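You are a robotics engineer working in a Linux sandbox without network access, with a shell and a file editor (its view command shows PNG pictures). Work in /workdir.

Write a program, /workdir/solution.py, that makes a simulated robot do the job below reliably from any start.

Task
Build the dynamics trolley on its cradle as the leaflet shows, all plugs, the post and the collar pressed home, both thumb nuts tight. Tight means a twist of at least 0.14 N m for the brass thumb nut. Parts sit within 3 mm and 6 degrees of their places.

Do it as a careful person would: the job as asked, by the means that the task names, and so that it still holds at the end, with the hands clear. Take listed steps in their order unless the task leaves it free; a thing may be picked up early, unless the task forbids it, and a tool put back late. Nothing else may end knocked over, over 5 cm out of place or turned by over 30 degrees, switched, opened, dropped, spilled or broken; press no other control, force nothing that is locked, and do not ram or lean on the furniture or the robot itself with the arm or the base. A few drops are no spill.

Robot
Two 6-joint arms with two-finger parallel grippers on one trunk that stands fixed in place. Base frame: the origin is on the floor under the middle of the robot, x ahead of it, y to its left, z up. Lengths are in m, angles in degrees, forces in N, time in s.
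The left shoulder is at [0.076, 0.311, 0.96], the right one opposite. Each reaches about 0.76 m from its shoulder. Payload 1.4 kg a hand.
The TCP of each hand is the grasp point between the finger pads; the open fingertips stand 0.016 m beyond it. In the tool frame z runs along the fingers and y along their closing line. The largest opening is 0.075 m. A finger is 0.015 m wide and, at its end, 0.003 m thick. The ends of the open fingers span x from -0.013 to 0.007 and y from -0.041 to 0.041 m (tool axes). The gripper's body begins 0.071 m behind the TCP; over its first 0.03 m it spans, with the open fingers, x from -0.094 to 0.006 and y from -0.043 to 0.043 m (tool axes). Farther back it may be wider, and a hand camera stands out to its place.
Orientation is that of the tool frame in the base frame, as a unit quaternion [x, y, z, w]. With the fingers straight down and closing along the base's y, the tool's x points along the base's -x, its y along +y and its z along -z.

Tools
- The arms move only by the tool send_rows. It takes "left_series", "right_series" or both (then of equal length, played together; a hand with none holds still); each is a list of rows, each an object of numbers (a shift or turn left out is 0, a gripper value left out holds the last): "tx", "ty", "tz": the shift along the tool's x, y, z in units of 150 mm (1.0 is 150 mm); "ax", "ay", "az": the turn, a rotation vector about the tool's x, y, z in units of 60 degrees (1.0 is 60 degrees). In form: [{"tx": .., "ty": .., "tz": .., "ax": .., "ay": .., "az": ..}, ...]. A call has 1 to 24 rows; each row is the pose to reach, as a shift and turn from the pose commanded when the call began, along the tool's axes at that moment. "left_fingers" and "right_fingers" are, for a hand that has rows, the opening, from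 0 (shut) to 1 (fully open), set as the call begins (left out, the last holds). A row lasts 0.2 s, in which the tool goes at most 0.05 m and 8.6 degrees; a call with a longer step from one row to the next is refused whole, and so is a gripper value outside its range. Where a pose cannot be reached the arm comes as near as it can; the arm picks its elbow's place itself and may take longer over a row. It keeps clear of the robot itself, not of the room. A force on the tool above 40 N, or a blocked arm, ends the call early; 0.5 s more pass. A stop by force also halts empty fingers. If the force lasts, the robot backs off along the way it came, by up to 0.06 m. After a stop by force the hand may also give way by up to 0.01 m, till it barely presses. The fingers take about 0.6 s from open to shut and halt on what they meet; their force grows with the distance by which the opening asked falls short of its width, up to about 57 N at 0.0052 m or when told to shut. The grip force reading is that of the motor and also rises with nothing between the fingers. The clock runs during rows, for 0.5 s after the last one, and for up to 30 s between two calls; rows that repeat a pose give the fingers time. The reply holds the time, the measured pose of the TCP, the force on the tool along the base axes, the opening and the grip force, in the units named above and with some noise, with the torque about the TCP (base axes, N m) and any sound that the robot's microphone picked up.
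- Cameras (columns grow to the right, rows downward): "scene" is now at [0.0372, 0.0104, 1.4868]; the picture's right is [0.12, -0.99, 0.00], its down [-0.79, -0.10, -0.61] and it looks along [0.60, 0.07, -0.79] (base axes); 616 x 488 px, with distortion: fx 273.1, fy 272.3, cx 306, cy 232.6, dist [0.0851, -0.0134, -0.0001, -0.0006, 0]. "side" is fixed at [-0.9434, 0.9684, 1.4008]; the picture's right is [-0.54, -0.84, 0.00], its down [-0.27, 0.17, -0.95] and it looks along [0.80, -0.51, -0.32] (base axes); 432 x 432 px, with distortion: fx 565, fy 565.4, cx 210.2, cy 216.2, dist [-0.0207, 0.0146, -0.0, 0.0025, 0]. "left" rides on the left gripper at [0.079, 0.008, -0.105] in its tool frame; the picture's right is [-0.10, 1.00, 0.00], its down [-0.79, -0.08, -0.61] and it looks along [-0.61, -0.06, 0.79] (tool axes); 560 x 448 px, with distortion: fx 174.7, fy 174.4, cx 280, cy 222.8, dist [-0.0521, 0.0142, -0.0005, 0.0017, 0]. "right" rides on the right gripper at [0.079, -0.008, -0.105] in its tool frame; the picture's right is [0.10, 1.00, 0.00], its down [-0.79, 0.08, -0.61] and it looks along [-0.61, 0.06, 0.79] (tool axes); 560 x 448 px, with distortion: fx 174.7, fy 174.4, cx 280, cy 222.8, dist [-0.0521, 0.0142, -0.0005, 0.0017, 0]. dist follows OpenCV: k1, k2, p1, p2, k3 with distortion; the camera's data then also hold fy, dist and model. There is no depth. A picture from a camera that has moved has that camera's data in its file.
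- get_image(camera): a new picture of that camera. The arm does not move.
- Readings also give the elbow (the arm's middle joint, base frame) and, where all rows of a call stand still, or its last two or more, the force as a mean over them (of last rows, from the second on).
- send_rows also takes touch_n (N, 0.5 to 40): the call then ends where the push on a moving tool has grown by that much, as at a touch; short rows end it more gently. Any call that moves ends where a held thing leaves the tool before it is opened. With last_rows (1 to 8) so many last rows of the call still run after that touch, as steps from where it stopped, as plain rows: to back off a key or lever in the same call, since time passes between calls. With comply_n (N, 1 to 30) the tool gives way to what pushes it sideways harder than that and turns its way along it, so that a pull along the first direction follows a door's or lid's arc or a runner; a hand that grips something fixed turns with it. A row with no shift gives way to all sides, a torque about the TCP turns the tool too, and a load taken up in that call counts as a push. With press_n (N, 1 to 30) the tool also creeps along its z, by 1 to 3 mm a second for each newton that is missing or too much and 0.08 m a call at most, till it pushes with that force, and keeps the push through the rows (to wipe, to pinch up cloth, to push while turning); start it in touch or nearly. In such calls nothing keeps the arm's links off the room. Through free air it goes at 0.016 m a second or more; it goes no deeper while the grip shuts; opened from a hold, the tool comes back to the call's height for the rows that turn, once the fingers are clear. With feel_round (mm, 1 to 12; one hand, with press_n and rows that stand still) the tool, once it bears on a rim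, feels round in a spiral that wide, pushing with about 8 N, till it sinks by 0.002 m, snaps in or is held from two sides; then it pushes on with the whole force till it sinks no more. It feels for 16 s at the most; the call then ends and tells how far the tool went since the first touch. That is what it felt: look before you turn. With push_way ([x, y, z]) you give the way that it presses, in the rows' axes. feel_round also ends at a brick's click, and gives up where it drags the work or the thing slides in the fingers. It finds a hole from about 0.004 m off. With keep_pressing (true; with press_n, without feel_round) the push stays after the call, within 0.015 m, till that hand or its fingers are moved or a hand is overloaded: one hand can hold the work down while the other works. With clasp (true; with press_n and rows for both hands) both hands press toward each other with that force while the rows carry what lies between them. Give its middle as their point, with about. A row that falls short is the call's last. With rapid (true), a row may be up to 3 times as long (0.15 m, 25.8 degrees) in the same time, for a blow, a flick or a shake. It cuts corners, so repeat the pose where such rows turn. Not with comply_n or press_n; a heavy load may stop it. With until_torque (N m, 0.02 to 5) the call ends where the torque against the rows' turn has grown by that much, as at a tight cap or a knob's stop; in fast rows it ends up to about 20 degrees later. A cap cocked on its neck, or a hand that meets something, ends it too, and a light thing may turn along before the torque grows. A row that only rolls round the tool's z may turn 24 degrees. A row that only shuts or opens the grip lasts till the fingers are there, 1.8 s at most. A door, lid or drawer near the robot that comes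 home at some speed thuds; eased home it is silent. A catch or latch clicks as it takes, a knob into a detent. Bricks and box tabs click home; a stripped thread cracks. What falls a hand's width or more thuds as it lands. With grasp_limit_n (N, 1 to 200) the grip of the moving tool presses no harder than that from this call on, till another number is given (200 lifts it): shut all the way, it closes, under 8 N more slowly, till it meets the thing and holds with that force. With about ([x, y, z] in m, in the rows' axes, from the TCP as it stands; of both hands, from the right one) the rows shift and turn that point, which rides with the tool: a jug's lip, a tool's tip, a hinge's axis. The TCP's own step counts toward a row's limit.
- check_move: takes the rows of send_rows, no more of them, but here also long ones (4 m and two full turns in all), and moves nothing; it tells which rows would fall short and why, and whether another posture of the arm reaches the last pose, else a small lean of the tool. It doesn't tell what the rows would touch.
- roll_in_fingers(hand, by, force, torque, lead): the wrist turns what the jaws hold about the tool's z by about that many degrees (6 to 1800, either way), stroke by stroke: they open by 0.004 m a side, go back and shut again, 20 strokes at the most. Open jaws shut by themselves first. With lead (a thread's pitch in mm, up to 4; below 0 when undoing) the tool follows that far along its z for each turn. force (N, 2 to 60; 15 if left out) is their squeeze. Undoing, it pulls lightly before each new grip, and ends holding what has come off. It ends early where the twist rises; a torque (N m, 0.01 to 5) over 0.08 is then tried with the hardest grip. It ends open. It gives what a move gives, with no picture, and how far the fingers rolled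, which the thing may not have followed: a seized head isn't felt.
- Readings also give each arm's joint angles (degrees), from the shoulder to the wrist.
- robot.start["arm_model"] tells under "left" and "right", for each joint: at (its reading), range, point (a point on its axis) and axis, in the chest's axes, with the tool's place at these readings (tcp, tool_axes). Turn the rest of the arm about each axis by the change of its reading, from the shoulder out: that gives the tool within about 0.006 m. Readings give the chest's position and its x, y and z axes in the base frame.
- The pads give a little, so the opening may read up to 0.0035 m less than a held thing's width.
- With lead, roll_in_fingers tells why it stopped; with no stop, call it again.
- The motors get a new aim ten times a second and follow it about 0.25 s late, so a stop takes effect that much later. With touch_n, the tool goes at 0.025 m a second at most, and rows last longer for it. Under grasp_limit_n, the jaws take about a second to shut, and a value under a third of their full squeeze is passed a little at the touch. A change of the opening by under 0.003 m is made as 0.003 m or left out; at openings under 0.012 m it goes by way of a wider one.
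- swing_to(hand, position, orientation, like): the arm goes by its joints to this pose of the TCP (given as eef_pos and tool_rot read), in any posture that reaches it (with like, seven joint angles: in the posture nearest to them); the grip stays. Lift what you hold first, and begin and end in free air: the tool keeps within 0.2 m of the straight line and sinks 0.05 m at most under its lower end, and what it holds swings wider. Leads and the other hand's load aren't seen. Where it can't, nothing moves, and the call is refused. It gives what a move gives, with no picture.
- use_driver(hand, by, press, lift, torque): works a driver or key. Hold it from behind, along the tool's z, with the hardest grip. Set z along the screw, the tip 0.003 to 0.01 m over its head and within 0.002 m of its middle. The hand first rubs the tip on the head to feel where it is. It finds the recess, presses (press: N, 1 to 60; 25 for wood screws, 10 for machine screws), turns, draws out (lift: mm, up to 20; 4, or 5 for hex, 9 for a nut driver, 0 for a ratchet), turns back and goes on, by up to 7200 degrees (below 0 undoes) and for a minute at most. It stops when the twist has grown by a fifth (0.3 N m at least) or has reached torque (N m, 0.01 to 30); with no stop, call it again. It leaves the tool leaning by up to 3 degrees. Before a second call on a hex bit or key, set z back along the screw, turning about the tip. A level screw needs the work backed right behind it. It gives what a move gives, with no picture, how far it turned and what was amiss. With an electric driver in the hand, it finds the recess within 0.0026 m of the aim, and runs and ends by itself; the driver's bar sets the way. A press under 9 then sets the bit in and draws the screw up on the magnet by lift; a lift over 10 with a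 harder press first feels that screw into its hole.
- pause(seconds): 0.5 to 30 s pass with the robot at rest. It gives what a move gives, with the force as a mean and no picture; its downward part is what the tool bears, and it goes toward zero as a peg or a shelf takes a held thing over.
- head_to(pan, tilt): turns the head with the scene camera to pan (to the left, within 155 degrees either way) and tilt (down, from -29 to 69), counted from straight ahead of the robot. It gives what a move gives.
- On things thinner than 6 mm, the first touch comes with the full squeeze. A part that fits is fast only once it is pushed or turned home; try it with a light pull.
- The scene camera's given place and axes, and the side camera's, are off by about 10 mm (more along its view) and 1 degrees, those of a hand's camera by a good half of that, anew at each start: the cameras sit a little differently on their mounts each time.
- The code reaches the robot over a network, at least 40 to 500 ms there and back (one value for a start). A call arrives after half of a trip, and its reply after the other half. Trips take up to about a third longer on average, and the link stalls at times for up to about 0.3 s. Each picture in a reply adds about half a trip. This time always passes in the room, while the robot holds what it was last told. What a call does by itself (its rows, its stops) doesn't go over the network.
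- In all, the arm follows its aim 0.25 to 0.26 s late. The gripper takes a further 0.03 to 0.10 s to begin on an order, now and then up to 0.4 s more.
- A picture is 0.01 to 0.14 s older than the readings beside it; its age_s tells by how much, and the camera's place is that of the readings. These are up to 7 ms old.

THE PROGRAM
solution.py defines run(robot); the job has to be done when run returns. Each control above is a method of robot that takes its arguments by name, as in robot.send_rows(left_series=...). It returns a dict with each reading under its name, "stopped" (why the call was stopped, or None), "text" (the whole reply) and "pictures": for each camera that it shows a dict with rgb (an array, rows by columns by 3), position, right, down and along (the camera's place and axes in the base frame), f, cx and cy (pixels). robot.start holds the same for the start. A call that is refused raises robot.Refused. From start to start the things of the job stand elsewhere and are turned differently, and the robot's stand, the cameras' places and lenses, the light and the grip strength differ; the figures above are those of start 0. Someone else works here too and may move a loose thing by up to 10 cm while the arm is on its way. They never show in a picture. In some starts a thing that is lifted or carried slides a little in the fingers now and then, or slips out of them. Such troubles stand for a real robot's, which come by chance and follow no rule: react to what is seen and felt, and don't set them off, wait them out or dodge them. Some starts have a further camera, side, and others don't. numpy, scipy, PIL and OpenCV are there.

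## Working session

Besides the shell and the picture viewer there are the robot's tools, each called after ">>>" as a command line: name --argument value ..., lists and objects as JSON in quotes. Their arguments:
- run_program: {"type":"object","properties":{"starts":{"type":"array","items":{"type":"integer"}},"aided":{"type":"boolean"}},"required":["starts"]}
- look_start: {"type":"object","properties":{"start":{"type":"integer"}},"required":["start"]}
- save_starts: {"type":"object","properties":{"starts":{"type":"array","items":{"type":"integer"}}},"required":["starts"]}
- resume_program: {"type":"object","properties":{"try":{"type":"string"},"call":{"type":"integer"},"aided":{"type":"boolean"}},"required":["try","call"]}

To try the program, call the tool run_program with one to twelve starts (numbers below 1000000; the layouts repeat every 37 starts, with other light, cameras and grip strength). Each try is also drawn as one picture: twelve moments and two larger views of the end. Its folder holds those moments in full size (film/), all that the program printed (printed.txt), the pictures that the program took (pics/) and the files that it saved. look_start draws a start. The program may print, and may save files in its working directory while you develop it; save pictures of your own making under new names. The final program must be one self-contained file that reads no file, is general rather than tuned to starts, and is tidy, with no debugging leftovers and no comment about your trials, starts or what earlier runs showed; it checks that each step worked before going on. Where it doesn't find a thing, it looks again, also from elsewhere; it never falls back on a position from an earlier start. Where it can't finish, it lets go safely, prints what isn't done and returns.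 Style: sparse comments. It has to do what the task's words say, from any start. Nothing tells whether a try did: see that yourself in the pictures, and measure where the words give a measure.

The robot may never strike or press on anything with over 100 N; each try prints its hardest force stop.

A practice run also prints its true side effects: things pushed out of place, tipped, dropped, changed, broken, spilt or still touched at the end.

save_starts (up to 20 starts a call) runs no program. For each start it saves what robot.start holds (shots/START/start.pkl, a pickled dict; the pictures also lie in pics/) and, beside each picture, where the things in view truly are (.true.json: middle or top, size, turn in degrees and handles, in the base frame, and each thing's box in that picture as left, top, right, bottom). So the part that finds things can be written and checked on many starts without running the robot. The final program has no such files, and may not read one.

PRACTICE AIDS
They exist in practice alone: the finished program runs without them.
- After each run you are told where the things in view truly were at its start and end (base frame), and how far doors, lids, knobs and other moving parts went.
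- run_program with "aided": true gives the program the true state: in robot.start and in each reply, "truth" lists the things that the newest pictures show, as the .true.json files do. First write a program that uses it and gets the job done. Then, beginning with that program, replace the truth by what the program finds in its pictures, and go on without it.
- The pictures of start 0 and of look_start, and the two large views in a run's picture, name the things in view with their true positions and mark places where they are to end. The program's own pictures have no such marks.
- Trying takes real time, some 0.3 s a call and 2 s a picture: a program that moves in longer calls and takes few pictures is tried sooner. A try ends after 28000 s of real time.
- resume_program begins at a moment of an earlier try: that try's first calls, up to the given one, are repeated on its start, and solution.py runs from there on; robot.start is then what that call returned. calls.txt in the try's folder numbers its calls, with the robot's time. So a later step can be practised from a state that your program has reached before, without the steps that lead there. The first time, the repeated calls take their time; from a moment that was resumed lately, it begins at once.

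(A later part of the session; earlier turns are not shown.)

```bash
cd /workdir; wc -l src/*
```

```text
   217 src/a_geom.py
   177 src/b_models.py
   142 src/c_view.py
    71 src/d_chain.py
   176 src/e_belief.py
   137 src/f_hand.py
   262 src/g_cell.py
   280 src/h_find.py
   188 src/i_plan.py
   472 src/j_build.py
    91 src/k_turn.py
   137 src/l_run.py
  2350 total
```

```bash
cd /workdir; cat src/j_build.py
```

```text
class Handler(Planner):
    """Picks parts up, passes them on and lays them down."""

    def holder(self, part):
        return part.parent if part.parent in self.hands else None

    def grip_on(self, part):
        hand = part.parent
        return Grip(hand, inv(part.local), hand.width)

    def way_out(self, hand, tool, width):
        """An opening, and the direction in which the open fingers get clear most freely."""
        options, back = [], -tool[:3, 2]
        inward = unit((hand.chain.points[0] - tool[:3, 3]) * (1, 1, 0))
        for play, way in itertools.product((PLAY, PLAY + 4, PLAY + 10), unit(np.array([EZ, EZ + back, back, back + 0.6 * inward]))):
            opening = min(max(width + play, 13), 75)
            tools = np.array([at(*way * d) @ tool for d in range(0, 46, 5)])
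            gaps = self.gaps(tools, hand_points(hand.name, opening), 7)
            options.append((gaps.min() + 0.5 * gaps.mean() + 0.3 * min(hand.room(tools).min(), 8), opening, way))
        return max(options, key=lambda option: option[0])[1:]

    def let_go(self, hand):
        hand.held = None
        opening, way = self.way_out(hand, hand.pose, max(hand.width, hand.opening - PLAY))
        self.relax(hand, opening)
        self.slide(hand, at(*way * 40) @ hand.pose, 8)

    def back_off(self, hand):
        """Leaves a part to the other hand."""
        hand.held = None
        self.relax(hand, max(hand.width + PLAY, hand.opening, 13))
        self.slide(hand, hand.pose @ at(z=-55), 8)

    def shut(self, hand, part, width, squeeze):
        self.relax(hand, 0, grasp_limit_n=squeeze)
        hand.width, hand.emptied = width, False
        for _ in range(3):
            if hand.opening > width + 1:
                self.relax(hand)
        if not self.grips_something(hand) or hand.opening > width + 2:
            raise Trouble(f'the {hand.name} fingers missed the {part.name}')

    @staticmethod
    def grips_something(hand):
        return hand.opening > hand.width - 4.5 and not (hand.emptied and hand.opening < 3)

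    def close_on(self, part, grip, way, squeeze=200):
        """Lines the open fingers up short of a part, goes in along the way and shuts them."""
        hand, tool = grip.hand, part.pose @ grip.pose
        near = at(*way * ((hand.pose[:3, 3] - tool[:3, 3]) @ way)) @ tool
        self.settle(hand, near, apply(near, (0, 0, 12)), spread((1.2, 1.2, 2.5), 1.5), 3)
        self.slide(hand, tool, 6, free=False)
        if self.settle(hand, tool, apply(tool, (0, 0, 12)), spread((0.9, 0.9, 0.8), 1.5), 4) > 4:
            raise Trouble(f'the {hand.name} fingers do not get to the {part.name}')
        self.shut(hand, part, grip.width, squeeze)
        hand.held = part

    def approach(self, part, grip):
        """Brings the open fingers close to a part that stands still and makes sure that it is there; returns their way out."""
        hand = grip.hand
        opening, way = self.way_out(hand, part.pose @ grip.pose, grip.width)
        self.travel(hand, at(*way * 45) @ part.pose @ grip.pose, opening)
        first = self.look(hand, *self.surroundings(part), part).get(part, 0)
        if first >= part.kind.shows:
            self.slide(hand, at(*way * 18) @ part.pose @ grip.pose)
        if first < part.kind.shows or self.look(hand, *self.surroundings(part), part).get(part, 1) < part.kind.shows - 0.1:
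            raise Trouble(f'the {part.name} is not where it was')
        return way

    def grasp(self, part, grip, squeeze=200):
        self.close_on(part, grip, self.approach(part, grip), squeeze)
        part.loosen(spread((0.4, 0.4, 0.1), (0.3, 0.3, 1)))
        self.look(grip.hand, *self.surroundings(part), part)
        part.attach(grip.hand)
        part.loosen(spread(0.25, 0.7))
        self.slide(grip.hand, at(z=32) @ grip.hand.pose, 6, free=False)
        part.loosen(spread((0.5, 0.1, 0.5), (0.3, 1.5, 0.3)), grip.hand.pose)

    def draw(self, card, whim):
        """Takes a card that stands too far off for a square grip: pinched lightly at its top, it swings flat to the pads."""
        poses, widths, costs, _ = card.kind.grips
        top = card.shape.high[:, 2].max()
        bites = top - apply(poses, TIPS)[..., 2].min(1)
        chosen = (bites > 7) & (bites < 11) & (poses[:, 2, 2] < -0.8) & (poses[:, 2, 3] > top)
        extra = costs[chosen] + whim * self.belief.random.random(chosen.sum())
        for pitch, side, hand in itertools.product(range(10, 46, 5), BOTH, self.hands):
            askew, width = at(z=top - 4) @ turn(EX, side * pitch) @ at(z=4 - top), 2 + 8 * np.tan(np.radians(pitch))
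            stand = Stand(self, hand, card, card.pose @ askew, poses[chosen], np.full(len(extra), width + 4), 32, 0.5)
            stand.costs[stand.room < 4] = np.inf
            for i in stand.choice(extra, 3):
                flat = Grip(hand, inv(card.pose @ askew) @ stand.best(i)[1], widths[0])
                if self.plan(card, flat)[1]:
                    self.grasp(card, Grip(hand, askew @ flat.pose, width), 10)
                    card.local = card.local @ askew
                    card.loosen(spread((1.5, 0.3, 1.5), (1, 3, 1)), hand.pose)
                    return self.shut(hand, card, flat.width, 200)
        raise Trouble('no hand gets at the card')

    def study(self, eyes, part, *others, trust=1):
        """Looks at a held part and at other things, and follows the part if it has slid in the fingers."""
        hand = self.holder(part)
        if not self.grips_something(hand):
            raise Trouble(f'the {part.name} slipped out')
        for eye in eyes:
            self.look(eye, *others)
        guesses = [(part.local, spread((shift, 0.1, shift), (0.2, swing, 0.2))) for shift, swing in ((0.15, 0.4), (2, 1.5), (5, 4))]
        guesses += [(at(z=10) @ turn(EY, a) @ at(z=-10) @ part.local, spread((4, 0.1, 4), (0.2, 10, 0.2))) for a in (-20, 20, -45, 45)]
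        if self.locate(part, eyes, guesses, hand.pose, trust) < 0.15 and len(eyes) > 1 and hand.opening < 3:
            hand.emptied = True
            raise Trouble(f'the {part.name} does not show in the fingers')

    def hand_over(self, part, grip):
        giver, taker = self.holder(part), grip.hand
        pose = self.meeting(part, self.grip_on(part), grip)
        if pose is None:
            raise Trouble(f'the hands cannot meet at the {part.name}')
        waiting, opening = pose @ grip.pose @ at(z=-45), max(grip.width + PLAY, 13)
        self.travel(giver, pose @ inv(part.local))
        if self.route(taker, taker.joints(waiting)) is None:
            self.travel(taker, waiting, opening)
            self.travel(giver, pose @ inv(part.local), shoo=False)
        self.travel(taker, part.pose @ grip.pose @ at(z=-45), opening, shoo=False)
        self.study([giver, taker], part)
        if self.hands_gap(self.grip_on(part), grip) < 1:
            raise Trouble(f'the {part.name} has slid in the fingers')
        self.slide(taker, part.pose @ grip.pose @ at(z=-22))
        self.study([giver, taker], part)
        self.close_on(part, grip, -taker.pose[:3, 2])
        part.loosen(spread(0.3, 1))
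        self.look(giver, part)
        self.look(taker, part)
        part.attach(taker)
        self.back_off(giver)
        part.loosen(spread(0.3, 1))
        self.study([taker, giver], part)

    def set_down(self, part):
        """Lays a held part on a free spot of the table."""
        hand, kind = self.holder(part), part.kind
        near = self.table.shape.low[0, 0] + 55
        spots = np.array([(near + x, y, TABLE) for x in range(0, 150, 20) for y in range(-240, 241, 30)], float)
        free = self.gaps(np.eye(4), spots[:, None] + 12 * EZ, 150, [self.table]) - kind.shape.radius
        spots = spots[np.argsort(-np.minimum(free, 40) - 0.03 * hand.side * spots[:, 1])[:8]]
        rests = [rest @ same for rest in resting_poses(kind) for same in kind.same]
        hanging = turn(EY, 180) @ part.local
        rests.append(at(*-apply(hanging, kind.shape.centre) * (1, 1, 0)) @ hanging)
        points, options = np.vstack([self.load_points(hand), hand_points(hand.name, hand.opening + PLAY)]), []
        for rest in rests:
            tool = rest @ inv(part.local)
            tool = at(z=0.5 - apply(tool, points)[:, 2].min()) @ tool
            drop = apply(tool @ part.local, kind.shape.corners)[:, 2].min()
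            tools = np.array([at(*spot) @ turn(EZ, yaw) @ tool for spot in spots for yaw in range(0, 360, 20)])
            room = np.minimum(hand.room(tools), hand.room(at(z=40) @ tools))
            costs = 0.3 * drop + tool[2, 2] + 3 * (rest is rests[-1]) - 0.03 * np.minimum(room, 25)
            options += [(cost, T) for cost, T in zip(costs[room > 6], tools[room > 6])]
        for _, tool in sorted(options, key=lambda option: option[0])[:300]:
            if self.gaps(tool, points, 12, [self.table]) >= 12:
                self.travel(hand, at(z=35) @ tool)
                self.slide(hand, tool, 5, free=False)
                part.attach(self.table)
                return self.let_go(hand)
        raise Trouble(f'there is no room to lay the {part.name} down')


class Fitter(Handler):
    """Sets held parts into their seats."""

    def watch(self, hand, part, tool):
        """Takes the free hand's camera to where it sees the seat from another side; returns that hand."""
        other, point = self.other(hand), apply(tool @ part.local, part.shape.centre)
        self.send(other, [other.aim], 13)
        tools, sights, lengths = self.viewpoints(other, point, 130, 0.03)
        own = unit(point - (tool @ hand.mount)[:3, 3])
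        merits = norm(np.cross(sights, own)) * norm(sights[:, :2]) ** 0.5 / lengths
        points = apply(tools, np.vstack([hand_points(other.name, other.opening, False), (-44, 0, -150), (-44, 0, -200)]))
        merits *= (other.side * (points[..., 1] - point[1])).min(1) > -45
        for q in (hand.q, hand.joints(tool)):
            merits *= hand.shape.distance(apply(inv(hand.pose_at(q)), points), 25).min(1) >= 25
            merits *= norm(points[:, :, None] - hand.spheres(q)[8:]).min((1, 2)) > 70
        bodies, found = self.bodies(), []
        wanted = [bodies.index(b) for b in self.family(part.carrier) + [part]]
        for k in np.argsort(-merits)[:min(np.count_nonzero(merits), 300)]:
            q = other.joints(tools[k])
            if (all(norm(sights[k] - sights[j]) > 0.15 for _, j in found)
                    and all(self.arms_gap(other, q, p, 22) >= 22 for p in (hand.q, hand.joints(tool)))
                    and self.clearance(other, [q], 20)[0] >= 20):
                scene = [(b.shape, tools[k] if b is other else b.pose) for b in bodies]
                outline = Outline(other.picture, tools[k] @ other.camera.local, scene, wanted)
                mine = outline.body == wanted[-1]
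                near = ~mine & (norm(outline.points - point) < 60)
                found.append((merits[k] * np.sqrt(mine.sum() * near.sum()) * lengths[k] ** 0.5, k))
                if len(found) == 10:
                    break
        for _, k in sorted(found, reverse=True):
            path = self.route(other, other.joints(tools[k]), 0)
            if path:
                self.follow(other, path)
                return [other]
        return []

    def offset(self, part):
        """The part's shift off its seat along the world's axes, and its angle to it."""
        seats = part.carrier.pose @ part.place @ part.kind.same
        seat = seats[np.argmax((seats[:, :3, :3] * part.pose[:3, :3]).sum((1, 2)))]
        turned = rotvec(seat[:3, :3].T @ part.pose[:3, :3])
        return part.pose[:3, 3] - seat[:3, 3], np.degrees(norm(turned[:2] if part.kind.round else turned))

    def height(self, part):
        return self.offset(part)[0][2]

    def is_started(self, part):
        shift, degrees = self.offset(part)
        return norm(shift[:2]) < 3 and degrees < 12 and shift[2] < part.travel - 2.3

    def is_home(self, part):
        shift, degrees = self.offset(part)
        return norm(shift[:2]) < 4 and degrees < 6 and shift[2] < (1.5 if part.kind.pressed else 3)

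    def release(self, part):
        hand = self.holder(part)
        part.attach(part.carrier)
        self.let_go(hand)

    def insert(self, part):
        """Carries a held part to its seat and works it in; returns the hands that have it in view."""
        hand, grip = self.holder(part), self.grip_on(part)
        stand = Stand(self, hand, part, part.carrier.pose @ part.place, grip.pose[None], np.array([grip.width]), part.travel + 10, 1, True)
        cost, tool = stand.best(0)
        if cost == np.inf:
            raise Trouble(f'the {part.name} cannot be set in with this grip')
        part.place = inv(part.carrier.pose) @ tool @ part.local
        self.travel(hand, at(z=part.travel + 17) @ tool)
        eyes = [hand] + self.watch(hand, part, tool)
        self.study(eyes, part, *self.family(self.cradle))
        for _ in (self.tip_in if part.kind.corner.any() else self.peck)(part, eyes):
            if self.has_entered(part):
                if part.kind.pressed:
                    return self.press_home(part)
                if self.lower_home(part):
                    return eyes
            self.lift_off(part)
        raise Trouble(f'the {part.name} does not go in')

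    def feelers(self, part, way=(0, 0)):
        """Joint moves that take a held part 1 mm up, to the side and along, each of which can be made while it rests on something."""
        J, joints = self.holder(part).jacobian((part.carrier.pose @ part.place)[:3, 3]), np.eye(6)
        up = joints[1] / J[2, 1]
        options = [(joints[j] - up * J[2, j]) * sign for j in (2, 3) for sign in BOTH]
        along = max((move for move in options if J[:2] @ move @ way >= 0),
                    key=lambda move: norm(J[:2] @ move) / (abs(move[1]) * (1 if move[1] * up[1] < 0 else 4) + 0.1))
        moves = np.array([up, joints[0] / norm(J[:2, 0]), along / norm(J[:2] @ along)])
        return moves, moves[1:] @ J[:2].T

    def sink(self, part, height):
        """Brings a held part to a height with the shoulder alone, which does not go astray at a touch."""
        hand = self.holder(part)
        change = self.feelers(part)[0][0] * (height - self.height(part))
        self.follow(hand, [hand.q + change / 2, hand.q + change], free=False)

    def lift_off(self, part):
        hand = self.holder(part)
        if self.height(part) < part.travel - 7:
            self.slide(hand, at(z=part.travel - self.height(part)) @ hand.pose, 4, free=False)
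        self.sink(part, part.travel + 7 + 4 * part.kind.corner.any())
        part.loosen(spread((0.2, 0.05, 0.2), (0.1, 0.5, 0.1)), hand.pose)

    def hovering(self, part, askew):
        """The tool's pose from which the shoulder alone lowers a part to its seat, or askew to it."""
        hand, up = self.holder(part), self.feelers(part)[0][0]
        touching = at(z=part.travel) @ part.carrier.pose @ part.place @ askew @ inv(part.local)
        return hand.pose_at(hand.nearest(touching) + (6 + 2 * part.kind.corner.any()) * up)

    def line_up(self, part, eyes, trust, askew=np.eye(4)):
        self.slide(self.holder(part), self.hovering(part, askew), 5, free=False)
        self.study(eyes, part, *self.family(self.cradle), trust=trust)

    def lower(self, part, askew=np.eye(4)):
        hand, tool = self.holder(part), self.hovering(part, askew)
        if norm((tool - hand.pose)[:3, 3]) > 4:
            self.slide(hand, tool, 5, free=False)
        self.settle(hand, tool, (tool @ part.local)[:3, 3], spread((0.55, 0.55, 1.8), 1.0), 6)
        self.sink(part, part.travel - 4.5)

    def peck(self, part, eyes):
        """Lowers a part at one place after another, the likeliest first, sweeps it sideways there and yields."""
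        hand = self.holder(part)
        outward = unit((part.pose[:3, 3] - hand.chain.points[0]) * (1, 1, 0))
        axes = np.array([outward, np.cross(EZ, outward)])
        places = np.stack(np.mgrid[-9:9.1:0.25, -9:9.1:0.25], -1)
        # The part may have slid along the pads unseen.
        closing = axes @ unit(hand.pose[:3, 1] * (1, 1, 0))
        odds = fresh = bell(norm(places) / 1.5) + 0.06 * bell(places @ closing / 1.3) * bell(norm(places) / 4.5)

        def swept(place):
            radial, sideways = np.moveaxis(places - place, -1, 0)
            return 0.9 * bell(radial / part.kind.play) * bell((sideways / 3) ** 3)

        seen = part.local
        for k in range(12):
            if k % 4 == 0:
                self.line_up(part, eyes, k == 0)
                odds, seen = fresh if norm((part.local - seen)[:3, 3]) > 2 else odds, part.local
            best = places.reshape(-1, 2)[cv2.filter2D(odds, -1, swept(0), borderType=cv2.BORDER_CONSTANT).argmax()]
            part.local = at(*-best @ axes @ hand.pose[:3, :3]) @ seen
            self.lower(part)
            odds = odds * (1 - swept(best + (outward @ self.offset(part)[0], 0)))
            self.sweep(part)
            yield
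            part.local = seen

    def has_dropped(self, part):
        return self.height(part) < part.travel - 5

    def sweep(self, part, span=2.8):
        """Bears lightly on a part and draws it to both sides with the first joint alone, till it drops."""
        hand, (moves, ways) = self.holder(part), self.feelers(part)
        bearing = self.push_aim(hand, -2 * EZ, part.pose[:3, 3])
        start = place = ways[0] @ self.offset(part)[0][:2]
        for way in BOTH:
            lead = place + 2.5 * way
            while span - way * place > 0.4 and abs(lead - place) < 11 and not self.has_dropped(part):
                lead += way * np.clip(span - way * place, 1.2, 2.5)
                aim = bearing + (lead - start) * moves[1]
                self.send(hand, [(hand.aim + aim) / 2, aim])
                place = ways[0] @ self.offset(part)[0][:2]

    def tip_in(self, part, eyes):
        """Lowers a block with one corner low, draws it along till the walls stop that corner and yields, time after time."""
        seat, along = part.carrier.pose @ part.place, self.feelers(part)[1][1]
        ahead = np.copysign(1, along @ seat[:2, :2])
        askew = at(*-2.2 * ahead) @ part.kind.rocked(*ahead)
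        for k in range(8):
            self.line_up(part, eyes, k < 2, askew)
            self.lower(part, askew)
            self.zigzag(part, along, 6.5 + k // 2)
            yield

    def zigzag(self, part, along, span, strokes=8):
        hand, (moves, ways) = self.holder(part), self.feelers(part, along)
        start, drag, lag = ways[1] @ self.offset(part)[0][:2], 3.0, 0.0
        for k in range(1, strokes + 1):
            if self.height(part) < part.travel - 4.5:
                break
            way = (-1) ** k
            goal = np.array([2.8 * way, start + span * k / strokes])
            gap = goal - ways @ self.offset(part)[0][:2]
            change = np.array([-5, gap[0] + way * drag, max(gap[1] + lag, 0)]) @ moves
            self.send(hand, [hand.q + hand.bias + change + np.sign(change) * hand.friction(hand.q)] * 2)
            gap = goal - ways @ self.offset(part)[0][:2]
            drag, lag = np.clip(drag + 0.6 * way * gap[0], 0, 12), np.clip(lag + 0.6 * gap[1], -2, 8)

    def gauge(self, part):
        """The height of a held part over its seat, from a picture, since a load bends the arm beyond its readings.

        It is infinite if the part is beside the seat."""
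        hand, saved = self.holder(part), self.belief.save()
        hand.loosen()
        self.look(hand, *self.family(self.cradle))
        shift = self.offset(part)[0]
        self.belief.restore(saved)
        return shift[2] if norm(shift[:2]) < 4 + 2 * part.kind.corner.any() else np.inf

    def has_entered(self, part):
        self.push(self.holder(part), -(6 if part.kind.pressed else 2.5) * EZ, part.pose[:3, 3])
        return self.height(part) < part.travel - 2 and self.gauge(part) < part.travel - 2.3

    def slide_home(self, part):
        self.slide(self.holder(part), at(z=-1) @ part.carrier.pose @ part.place @ inv(part.local), 4, free=False)

    def lower_home(self, part):
        """Takes a loose part that has entered down to its seat; returns whether it got there."""
        hand = self.holder(part)
        for again in (False, True):
            self.slide_home(part)
            if again:
                self.sweep(part)
            self.push(hand, -3 * EZ, part.pose[:3, 3])
            if self.gauge(part) < part.kind.falls + 0.5:
                self.relax(hand)
                return True
        return False

    def press_home(self, part):
        hand = self.holder(part)
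        other = self.other(hand)
        if self.height(part) > 7:
            self.slide_home(part)
        if np.abs(other.q - other.home).max() > 0.1:
            self.travel(other, other.home, shoo=False)
        self.press(hand, part, part.pose[:3, 3])
        if not part.snapped:
            part.loosen(spread((0.7, 0.2, 1.5), (0.3, 2, 0.3)), hand.pose)
            self.study([hand], part, *self.family(self.cradle))
            if not self.is_started(part):
                raise Trouble(f'the {part.name} has come out of its seat')
        return [hand]

    def press(self, hand, part, point):
        """Pushes down on a part, ever harder, till it snaps home."""
        outward = unit((point - hand.chain.points[0]) * (1, 1, 0))

        def is_borne(force):
            # The arm counts as blocked when its aim lies too deep; a push that leans outward needs less depth.
            aim = self.push_aim(hand, force, point)
            depth = unstep(inv(hand.chain.pose(hand.q)) @ hand.chain.pose(aim))
            return norm(depth[:3]) < 215 and np.degrees(norm(depth[3:])) < 35 and hand.chain.room(aim, 19) > 1

        with contextlib.suppress(Trouble):
            for size in (11, 15, 19, 22, 25, 28):
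                force = next(filter(is_borne, [size * (slant * outward - EZ) for slant in (0, 0.12, 0.25, -0.15)]), None)
                if force is None or part.snapped or norm(hand.force) > 33:
                    break
                self.push(hand, force, point)
        for size in (1.5, 0):
            self.push(hand, -size * EZ, point)

    def poke(self, part, choice):
        """Presses a part that stands in its seat home with the fingertips."""
        top = (part.carrier.pose @ part.place)[:3, 3] + part.kind.shape.high[:, 2].max() * EZ
        opening, options = part.kind.poke, []
        leans = np.array([turn(EZ, yaw) @ turn(EY, 180 - lean) for yaw in range(0, 360, 15) for lean in range(-60, 61, 10)])
        ends = apply(leans, TIPS)
        lowest = np.where(np.abs(ends[:, :1, 2] - ends[:, 1:, 2]) < 1, ends.mean(1), ends[np.arange(len(ends)), ends[..., 2].argmin(1)])
        leans[:, :3, 3] = top - lowest
        for hand in self.hands:
            room = np.minimum(hand.room(leans), hand.room(at(z=30) @ leans))
            tools, room = leans[room > 0], room[room > 0]
            if len(tools):
                gaps = self.gaps(tools, hand_points(hand.name, opening), 5, [part])
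                costs = 2 * tools[:, 2, 2] - 0.05 * np.minimum(room, 20) - 0.2 * gaps + 0.002 * norm(top - hand.chain.points[0])
                costs += 0.1 * np.abs(hand.joints(tools)[:, 5]) + 0.5 * choice * self.belief.random.random(len(costs))
                options += [(cost, hand, T) for cost, T in zip(costs[gaps > 1.5], tools[gaps > 1.5])]
        if not options:
            raise Trouble(f'no fingertip gets at the {part.name}')
        _, hand, tool = min(options, key=lambda option: option[0])
        self.travel(hand, at(z=self.height(part) + 30) @ tool, 25)
        self.look(hand, *self.family(self.cradle))
        top_now = apply(part.pose, part.kind.shape.high[:, 2].max() * EZ)
        tool, point = at(*top_now - top) @ tool, apply(inv(tool), top)
        up = np.eye(6)[1] / hand.jacobian(top_now)[2, 1]
        ready = hand.pose_at(hand.nearest(tool) + 6 * up)
        self.slide(hand, ready, 6, opening=opening)
        self.settle(hand, ready, apply(ready, point), spread((0.8, 0.8, 2), 2.5), 4)
        self.follow(hand, [hand.q - 5 * up, hand.q - 10 * up], free=False)
        self.press(hand, part, apply(hand.pose, point))
        self.slide(hand, at(z=35) @ hand.pose, 8, free=False)
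        self.relax(hand, 25)
        return hand

    def review(self, part, eyes):
        """Looks how a part has come to rest at its seat; returns how well it shows."""
        self.chassis.loosen(spread((0.3, 0.3, 0.05), (0.05, 0.05, 0.2)))
        for eye in eyes:
            self.look(eye, *self.surroundings(part))
        guesses = [(part.local, spread((0.7, 0.7, 1.5), 2)), (part.place, spread(0.5, 1)), (part.local, spread(4, 8))]
        return self.locate(part, eyes, guesses)

    def confirm(self, part, eyes):
        """Sees that a part which has been let go is home, and presses it again if it has not snapped."""
        score = 1 if part.snapped else self.review(part, eyes)
        for choice in range(2):
            if part.kind.pressed and not part.snapped and self.is_started(part):
                hand = self.poke(part, choice)
                score = 1 if part.snapped else self.review(part, [hand])
        if part.kind.pressed:
            home = part.snapped or self.is_home(part) and score > part.kind.shows
        else:
            home = self.is_home(part) or score < 0.3
        if not home:
            raise Trouble(f'the {part.name} is not home')
        part.put(part.carrier, part.place, spread(0.4, 0.5))
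        part.seated = True
```

```bash
cd /workdir; cat src/g_cell.py; cat src/l_run.py
```

```text
class Trouble(Exception):
    """A step did not work as meant."""


FAULTS = Trouble, ArithmeticError, ValueError, cv2.error


class Cell:
    """The robot and what it knows of the table: looking, clearances and moves."""

    def __init__(self, robot):
        self.robot, self.belief = robot, Belief()
        self.hands = [Hand(self.belief, name, robot.start) for name in HANDS]
        top, others = room_shapes(520, 0)
        self.table = Body(self.belief, 'table', top, None, at(z=TABLE), spread((0, 0, 1.5), 0))
        self.room = Body(self.belief, 'room', others, None, np.eye(4), np.zeros(6))
        self.head = Body(self.belief, 'scene', None, None, np.eye(4), np.zeros(6))
        self.things, self.current = [], None

    def other(self, hand):
        return self.hands[hand is self.hands[0]]

    def bodies(self):
        return self.hands + self.things + [self.table, self.room]

    def take_picture(self, hand):
        name = hand.name if hand else 'scene'
        picture = Picture(self.robot.get_image(camera=name)['pictures'][name])
        if hand:
            hand.moved_to(hand.chain.solve(picture.stated @ inv(hand.mount)))
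            hand.picture = picture
        return picture

    def look(self, hand, *wanted):
        """Takes a picture with a hand's camera; returns how well each wanted body shows in it."""
        picture = self.take_picture(hand)
        if not hand.held and hand.opening > 20:
            self.belief.fit(picture, hand.camera, self.bodies(), [hand])
        return self.belief.see(picture, hand.camera, self.bodies(), wanted)

    def gaps(self, tools, points, limit, ignore=(), only=None):
        """For each tool pose, the least distance of points in its frame to the things around."""
        world = apply(tools, points)
        best = np.full(world.shape[:-2], float(limit))
        low, high = world.reshape(-1, 3).min(0), world.reshape(-1, 3).max(0)
        for body in self.things + [self.table, self.room] if only is None else only:
            if body not in ignore and body.parent not in self.hands:
                T = body.pose
                corners = apply(T, body.shape.corners)
                if (corners.min(0) - limit < high).all() and (corners.max(0) + limit > low).all():
                    best = np.minimum(best, body.shape.distance(apply(inv(T), world), limit).min(-1))
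        return best

    def load_points(self, hand):
        points = hand_points(hand.name, hand.opening)
        return np.vstack([points, apply(hand.held.local, hand.held.shape.skin(5))]) if hand.held else points

    def arms_gap(self, hand, q, other_q, limit, links_only=False):
        """The least distance between the two arms, with what they hold."""
        other = self.other(hand)
        mine, theirs = hand.spheres(q), other.spheres(other_q)
        T, U = hand.pose_at(q), other.pose_at(other_q)
        best = min(limit, norm(mine[:, None] - theirs).min() - 84)
        for arm, tool, balls in ((hand, T, theirs), (other, U, mine)):
            best = min(best, arm.shape.distance(apply(inv(tool), balls), limit + 42).min() - 42)
        if not links_only and norm(T[:3, 3] - U[:3, 3]) < 480:
            points = apply(inv(U) @ T, self.load_points(hand))
            best = min(best, other.shape.distance(points, limit).min())
            if other.held:
                best = min(best, other.held.shape.distance(apply(inv(other.held.local), points), limit).min())
        return best

    def clearance(self, hand, path, limit):
        links = self.room.shape.distance(np.array([hand.spheres(q)[4:] for q in path]), limit + 50).min(1) - 50
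        return np.minimum(links, self.gaps(np.array([hand.pose_at(q) for q in path]), self.load_points(hand), limit))

    def is_free(self, hand, path, margin):
        """Whether a path keeps a margin to everything, or draws clear of what is closer at its ends."""
        other = self.other(hand).q
        tips = np.array([apply(hand.pose_at(q), [(0, 0, 30), (90, 0, -110), (-90, 0, -80)]) for q in path])
        run = np.r_[0, np.cumsum(norm(np.diff(tips, axis=0)).max(1) + 1e-6)]

        def keeps(gap, limit, spacing):
            along = np.linspace(0, run[-1], int(run[-1] / spacing) + 2)
            gaps = gap(np.array([np.interp(along, run, joint) for joint in path.T]).T, limit)
            ends = np.minimum(gaps[0] + 0.25 * np.maximum(along - 25, 0), gaps[-1] + 0.25 * np.maximum(along[::-1] - 25, 0))
            return (gaps >= np.minimum(ends, limit) - 1.5).all()

        return (hand.chain.room(path, EASE).min() > min(hand.chain.room(path[0], EASE), 0) - 0.5
                and all(keeps(functools.partial(self.clearance, hand), margin, spacing) for spacing in (40, 9))
                and keeps(lambda qs, limit: np.array([self.arms_gap(hand, q, other, limit) for q in qs]), margin + 10, 22))

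    def call(self, control, **arguments):
        try:
            reply = control(**arguments)
        except self.robot.Refused as refusal:
            raise Trouble(f'a move was refused: {refusal}') from None
        if self.current and 'snap' in (reply.get('heard') or ''):
            self.current.snapped = True
        for hand in self.hands:
            hand.read(reply)
        return reply

    def send(self, hand, aims, opening=None, **options):
        """Plays joint aims as rows."""
        if not np.isfinite(aims).all():
            raise Trouble(f'the {hand.name} arm cannot reach')
        scale = np.repeat([150, np.pi / 3], 3)
        if opening is not None:
            hand.asked = float(np.clip(opening, 0, 75))
            options[hand.name + '_fingers'] = hand.asked / 75
        rows, last = [], hand.aim
        low, high = hand.chain.bounds(21)
        for aim in np.clip(aims, low + 0.005, high - 0.005):
            d = unstep(inv(hand.chain.pose(last)) @ hand.chain.pose(aim))
            count = int(max(norm(d[:3]) / 42, np.degrees(norm(d[3:])) / 7.8)) + 1
            rows += list(np.linspace(last, aim, count + 1)[1:])
            last = aim
        for first in range(0, len(rows), 24):
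            back, part = inv(hand.chain.pose(hand.aim)), rows[first:first + 24]
            series = [dict(zip(('tx', 'ty', 'tz', 'ax', 'ay', 'az'), (unstep(back @ hand.chain.pose(q)) / scale).tolist()))
                      for q in part]
            reply = self.call(self.robot.send_rows, **{hand.name + '_series': series}, **options)
            hand.aim = part[-1]
            if reply['stopped']:
                for each in self.hands:
                    each.aim, each.synced = each.q, False
                hand.emptied = 'left the tool' in reply['stopped']
                raise Trouble(f'the {hand.name} arm stopped: {reply["stopped"]}')
            if 'out of reach' in reply['text']:
                hand.synced = False
                raise Trouble(f'the {hand.name} arm fell short')
        return reply

    def relax(self, hand, opening=None, **options):
        """Takes the load off the joints where they stand, and works the fingers."""
        self.send(hand, [hand.q + hand.bias] * 2, opening, **options)

    def follow(self, hand, path, rest=1, free=True, **options):
        """Draws the joints along a path; in free air their friction is learnt from where they end."""
        before, last = hand.q, path[-2] if len(path) > 1 else hand.q
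        if np.abs(path[-1] - last).max() > np.radians(2):
            path = path[:-1] + [last + (path[-1] - last) * share for share in (0.5, 0.75, 0.9, 1)]
        aims = hand.lead(path)
        self.send(hand, aims + aims[-1:] * rest, **options)
        goal = hand.pose_at(path[-1])
        if free and hand.synced and (norm(goal[:3, 3] - hand.pose[:3, 3]) > 20 or angle(goal, hand.pose) > 5):
            hand.synced = False
            raise Trouble(f'the {hand.name} arm is held up')
        pull = (hand.aim - hand.bias - path[-1]) / hand.friction(path[-1])
        moved = (np.abs(pull) > 0.99) & (np.abs(hand.q - before) > np.radians(0.1))
        miss = np.clip(path[-1] - hand.q, -0.008, 0.008) * moved * (free and hand.q[2] > np.radians(48))
        hand.drag = np.clip(hand.drag + 0.15 * miss * pull, 0.001, 0.02)
        hand.trim = hand.trim + 0.12 * miss

    def slide(self, hand, T, pace=12.0, **options):
        """Moves the tool in a straight line, as far as the arm allows."""
        start = hand.pose
        count = int(max(norm(T[:3, 3] - start[:3, 3]), 3 * angle(start, T)) / pace) + 1
        self.follow(hand, [hand.nearest(blend(start, T, (k + 1) / count)) for k in range(count)], **options)

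    def route(self, hand, goal, detours=27, margin=22):
        """A free path of the joints to the goal, or None."""
        def raised(q, height):
            for lift in (height, height / 2, 0):
                T = at(z=lift) @ hand.pose_at(q)
                if lift == 0 or hand.room(T) > 0:
                    return hand.joints(T)

        def backed(q):
            T = hand.pose_at(q) @ at(z=-70)
            return hand.joints(T) if hand.room(T) > 0 else q

        tops = [[raised(hand.q, h), raised(goal, h)] for h in (60, 140)] + [[backed(hand.q), backed(goal)]]
        ways = [[]] + tops + [[a, hand.home, b] for a, b in tops]
        ways += [[tops[k % 3][0], (hand.q + goal + hand.home) / 3 + self.belief.random.normal(0, 0.3, 6), tops[k // 3 % 3][1]]
                 for k in range(detours)]
        for way in ways:
            path = [hand.q]
            for q in way + [goal]:
                A, B = hand.pose_at(path[-1]), hand.pose_at(q)
                size = max(norm(A[:3, 3] - B[:3, 3]) / 28, angle(A, B) / 6, np.degrees(np.abs(q - path[-1]).max()) / 6)
                path += list(np.linspace(path[-1], q, int(size) + 2)[1:])
            if self.is_free(hand, np.array(path), margin):
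                return path[1:]
        return None

    def travel(self, hand, goal, opening=None, shoo=True):
        """Goes to a pose or to joint angles through free air; shoo sends the other arm out of the way if need be."""
        if goal.ndim == 2:
            pose, goal = goal, hand.nearest(goal)
            if norm((hand.pose_at(goal) - pose)[:3, 3]) > 15:
                raise Trouble(f'the {hand.name} arm cannot reach')
        other = self.other(hand)
        path = self.route(hand, goal) if not shoo or self.arms_gap(hand, goal, other.q, 22) >= 22 else None
        if path is None and shoo and np.abs(other.q - other.home).max() > 0.1:
            away = self.route(other, other.home) or self.route(other, other.home, margin=9)
            if away:
                self.follow(other, away)
            path = self.route(hand, goal)
        path = path or self.route(hand, goal, margin=9)
        if path is None:
            raise Trouble(f'the {hand.name} arm has no free way')
        self.follow(hand, path, opening=opening)
        if not hand.synced and min(self.clearance(hand, [hand.q], 25)[0], self.arms_gap(hand, hand.q, other.q, 25)) >= 20:
            self.swing(hand, goal)

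    def swing(self, hand, q):
        """An absolute move, after which the commanded pose is known again."""
        T = hand.chain.pose(q)
        self.call(self.robot.swing_to, hand=hand.name, position=(T[:3, 3] / 1000).tolist(),
                  orientation=Rotation.from_matrix(T[:3, :3]).as_quat().tolist(), like=np.insert(np.degrees(q), 2, 0).tolist())
        hand.aim, hand.synced = q, True

    def settle(self, hand, T, point, slack, tries=7):
        """Creeps to the pose till a point that rides with the tool is within slack; returns the miss in slacks.

        Its miss is counted after the shoulder alone has brought it to the right height."""
        local = apply(inv(T), point)
        for left in range(tries, -1, -1):
            now = hand.pose
            J = hand.jacobian(apply(now, local))
            weights = np.eye(6)
            weights[:2, 2] = -J[:2, 1] / J[2, 1]
            weights /= slack[:, None]
            miss = weights @ np.r_[point - apply(now, local), rotvec(T[:3, :3] @ now[:3, :3].T)]
            size = max(norm(miss[:2]), np.abs(miss[2:]).max())
            if size < 1 or not left:
                return size
            # Each joint that moves may stick or jump, so as few as possible do.
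            options = []
            for use in itertools.product((False, True), repeat=6):
                A = weights @ J * use
                change = np.linalg.solve(A.T @ A + np.eye(6) * 300, A.T @ miss)
                if any(use) and hand.chain.room(hand.q + change, EASE) > min(hand.chain.room(hand.q, EASE), 1) - 0.1:
                    scatter = np.hypot(hand.SCATTER, 0.25 * change)
                    options.append((((miss - A @ change) ** 2).sum() + ((A * scatter) ** 2).sum(), change))
            if not options:
                return size
            self.jog(hand, min(options, key=lambda option: option[0])[1])

    def jog(self, hand, change):
        """Moves joints by a little. Small steps are made as short pulses, which do not overshoot."""
        way, size, before = np.sign(change), np.abs(change), hand.q
        rest = hand.q + hand.bias
        pulsed = (size < np.radians(0.45)) & (np.arange(6) > 0)
        first = rest + way * (hand.friction(hand.q) + np.where(pulsed, hand.stiction + 1.6 * size, size))
        then = np.where(pulsed, rest + change, first)
        self.send(hand, [np.where(way != 0, aim, hand.aim) for aim in (first, then)])
        short = np.clip(size - (hand.q - before) * way, -0.004, 0.004) * np.abs(way)
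        hand.stiction = np.clip(hand.stiction + 0.8 * short * pulsed, -0.003, 0.012)
        hand.drag = np.clip(hand.drag + 0.4 * short * ~pulsed * (short < 0.7 * size), 0.001, 0.02)

    def push_aim(self, hand, force, point):
        load = hand.jacobian(point)[:3].T @ force / hand.STIFFNESS
        return hand.q + hand.bias + load + np.sign(load) * np.minimum(np.abs(load), hand.friction(hand.q))

    def push(self, hand, force, point):
        """Leans on what the hand touches, with a force at a point."""
        goal = self.push_aim(hand, force, point)
        count = int(np.degrees(np.abs(goal - hand.aim).max()) / 4) + 1
        self.send(hand, list(np.linspace(hand.aim, goal, count + 1)[1:]) + [goal])
class Builder(Turner):
    """Works through the leaflet and deals with what goes wrong."""

    ATTEMPTS = 6

    def __init__(self, robot):
        super().__init__(robot)
        self.todo = list(STEPS)

    def bring(self, part, attempt):
        """Takes a part from wherever it is to its seat; returns the hands that have it in view."""
        whim, grips = 0.5 * attempt, None
        if self.holder(part):
            if attempt % 3 != 2:
                _, grips = self.plan(part, self.grip_on(part), whim)
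            if grips is None:
                self.set_down(part)
        if part.snapped:
            return []
        if grips is None:
            if attempt or not part.found:
                eye = self.refind(part)
                if self.is_home(part) or part.kind.pressed and self.is_started(part):
                    return [eye]
            _, grips = self.plan(part, None, whim)
            if part.name == 'card' and (grips is None or grips[0].hand.room(part.pose @ grips[0].pose) < 2):
                self.draw(part, whim)
                return self.bring(part, 3 * attempt)
            if grips is None:
                raise Trouble(f'no grip brings the {part.name} to its place')
            self.grasp(part, grips[0])
        for grip in grips[1:]:
            self.hand_over(part, grip)
        eyes = self.insert(part)
        self.release(part)
        return eyes

    def come_to_rest(self, hand):
        part = hand.held
        if part and part.parent is not hand:
            hand.held = None
        elif part and not self.grips_something(hand):
            hand.held = None
            self.lose(part, hand.pose[:3, 3])
        self.relax(hand)
        if not hand.synced:
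            self.swing(hand, hand.q + hand.bias)

    def get_clear(self, hand):
        other, part = self.other(hand), hand.held
        if not part and other.held and norm(hand.pose[:3, 3] - other.pose[:3, 3]) < 150:
            self.back_off(hand)
        elif part and (part.snapped or part.kind.pressed and self.is_started(part)):
            self.release(part)
        elif self.clearance(hand, [hand.q], 10)[0] < 10:
            if part:
                self.slide(hand, at(z=part.travel + 10) @ hand.pose, 6, free=False)
            else:
                self.let_go(hand)

    def withdraw(self):
        """Gets both hands into free air, whatever they were doing."""
        loaded_first = sorted(self.hands, key=lambda hand: -norm(hand.aim - hand.q))
        empty_first = sorted(self.hands, key=lambda hand: hand.held is not None)
        for action, hands in ((self.come_to_rest, loaded_first), (self.get_clear, empty_first)):
            for hand in hands:
                with contextlib.suppress(Trouble):
                    action(hand)

    def persist(self, what, action):
        """Calls an action with the number of the attempt till it works."""
        for attempt in range(self.ATTEMPTS):
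            try:
                if attempt:
                    self.withdraw()
                return action(attempt)
            except FAULTS as trouble:
                print(f'{what.capitalize()}, attempt {attempt + 1}: {trouble}.')
        raise Trouble(f'{what} failed')

    def lean(self, card):
        """Lets the card go in a little aslant, as its slot allows, if the arms are too short to hold it upright there."""
        poses, widths, costs, _ = card.kind.grips
        for degrees, hand in itertools.product((0, 1.5, -1.5, 3, -3, 4.5, -4.5), self.hands):
            stand = Stand(self, hand, card, card.carrier.pose @ card.place @ turn(EX, degrees), poses, widths, card.travel + 18, 1)
            stand.costs[stand.room < 4] = np.inf
            if len(stand.choice(costs, 6)) == 6:
                card.place = card.place @ turn(EX, degrees)
                return

    def mount(self, name, carrier, place, travel):
        part = self.current = min((p for p in self.parts if p.name == name and not p.seated), key=lambda p: not p.found)
        part.carrier, part.place, part.travel = next(b for b in self.things if b.name == carrier), place, travel

        if name == 'card':
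            self.lean(part)

        def fit(attempt):
            eyes = self.bring(part, attempt) if not part.seated else []
            if not part.seated:
                self.confirm(part, eyes)
            for eye in eyes[1:]:
                self.travel(eye, eye.home)

        self.persist(f'fitting the {name}', fit)
        if name == 'nut':
            self.persist('tightening the nut', lambda attempt: self.tighten(part))

    def build(self):
        self.persist('looking round', lambda attempt: self.survey())
        while self.todo:
            self.mount(*self.todo[0])
            del self.todo[0]
        self.persist('parking the hands', lambda attempt: self.park())

    def give_up(self):
        """Lays down what is held and takes the hands away, as far as that can be done."""
        def lay_down():
            for part in filter(self.holder, self.parts):
                self.set_down(part)

        for action in (self.withdraw, lay_down, self.park):
            try:
                action()
            except FAULTS as trouble:
                print(f'While clearing away: {trouble}.')


def run(robot):
    builder = Builder(robot)
    try:
        builder.build()
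    except Trouble as trouble:
        builder.give_up()
        print(f'Stopped: {trouble}. Not done:', ', '.join(name for name, *_ in builder.todo) or 'parking the hands')
    else:
        print('The trolley is built.')
```

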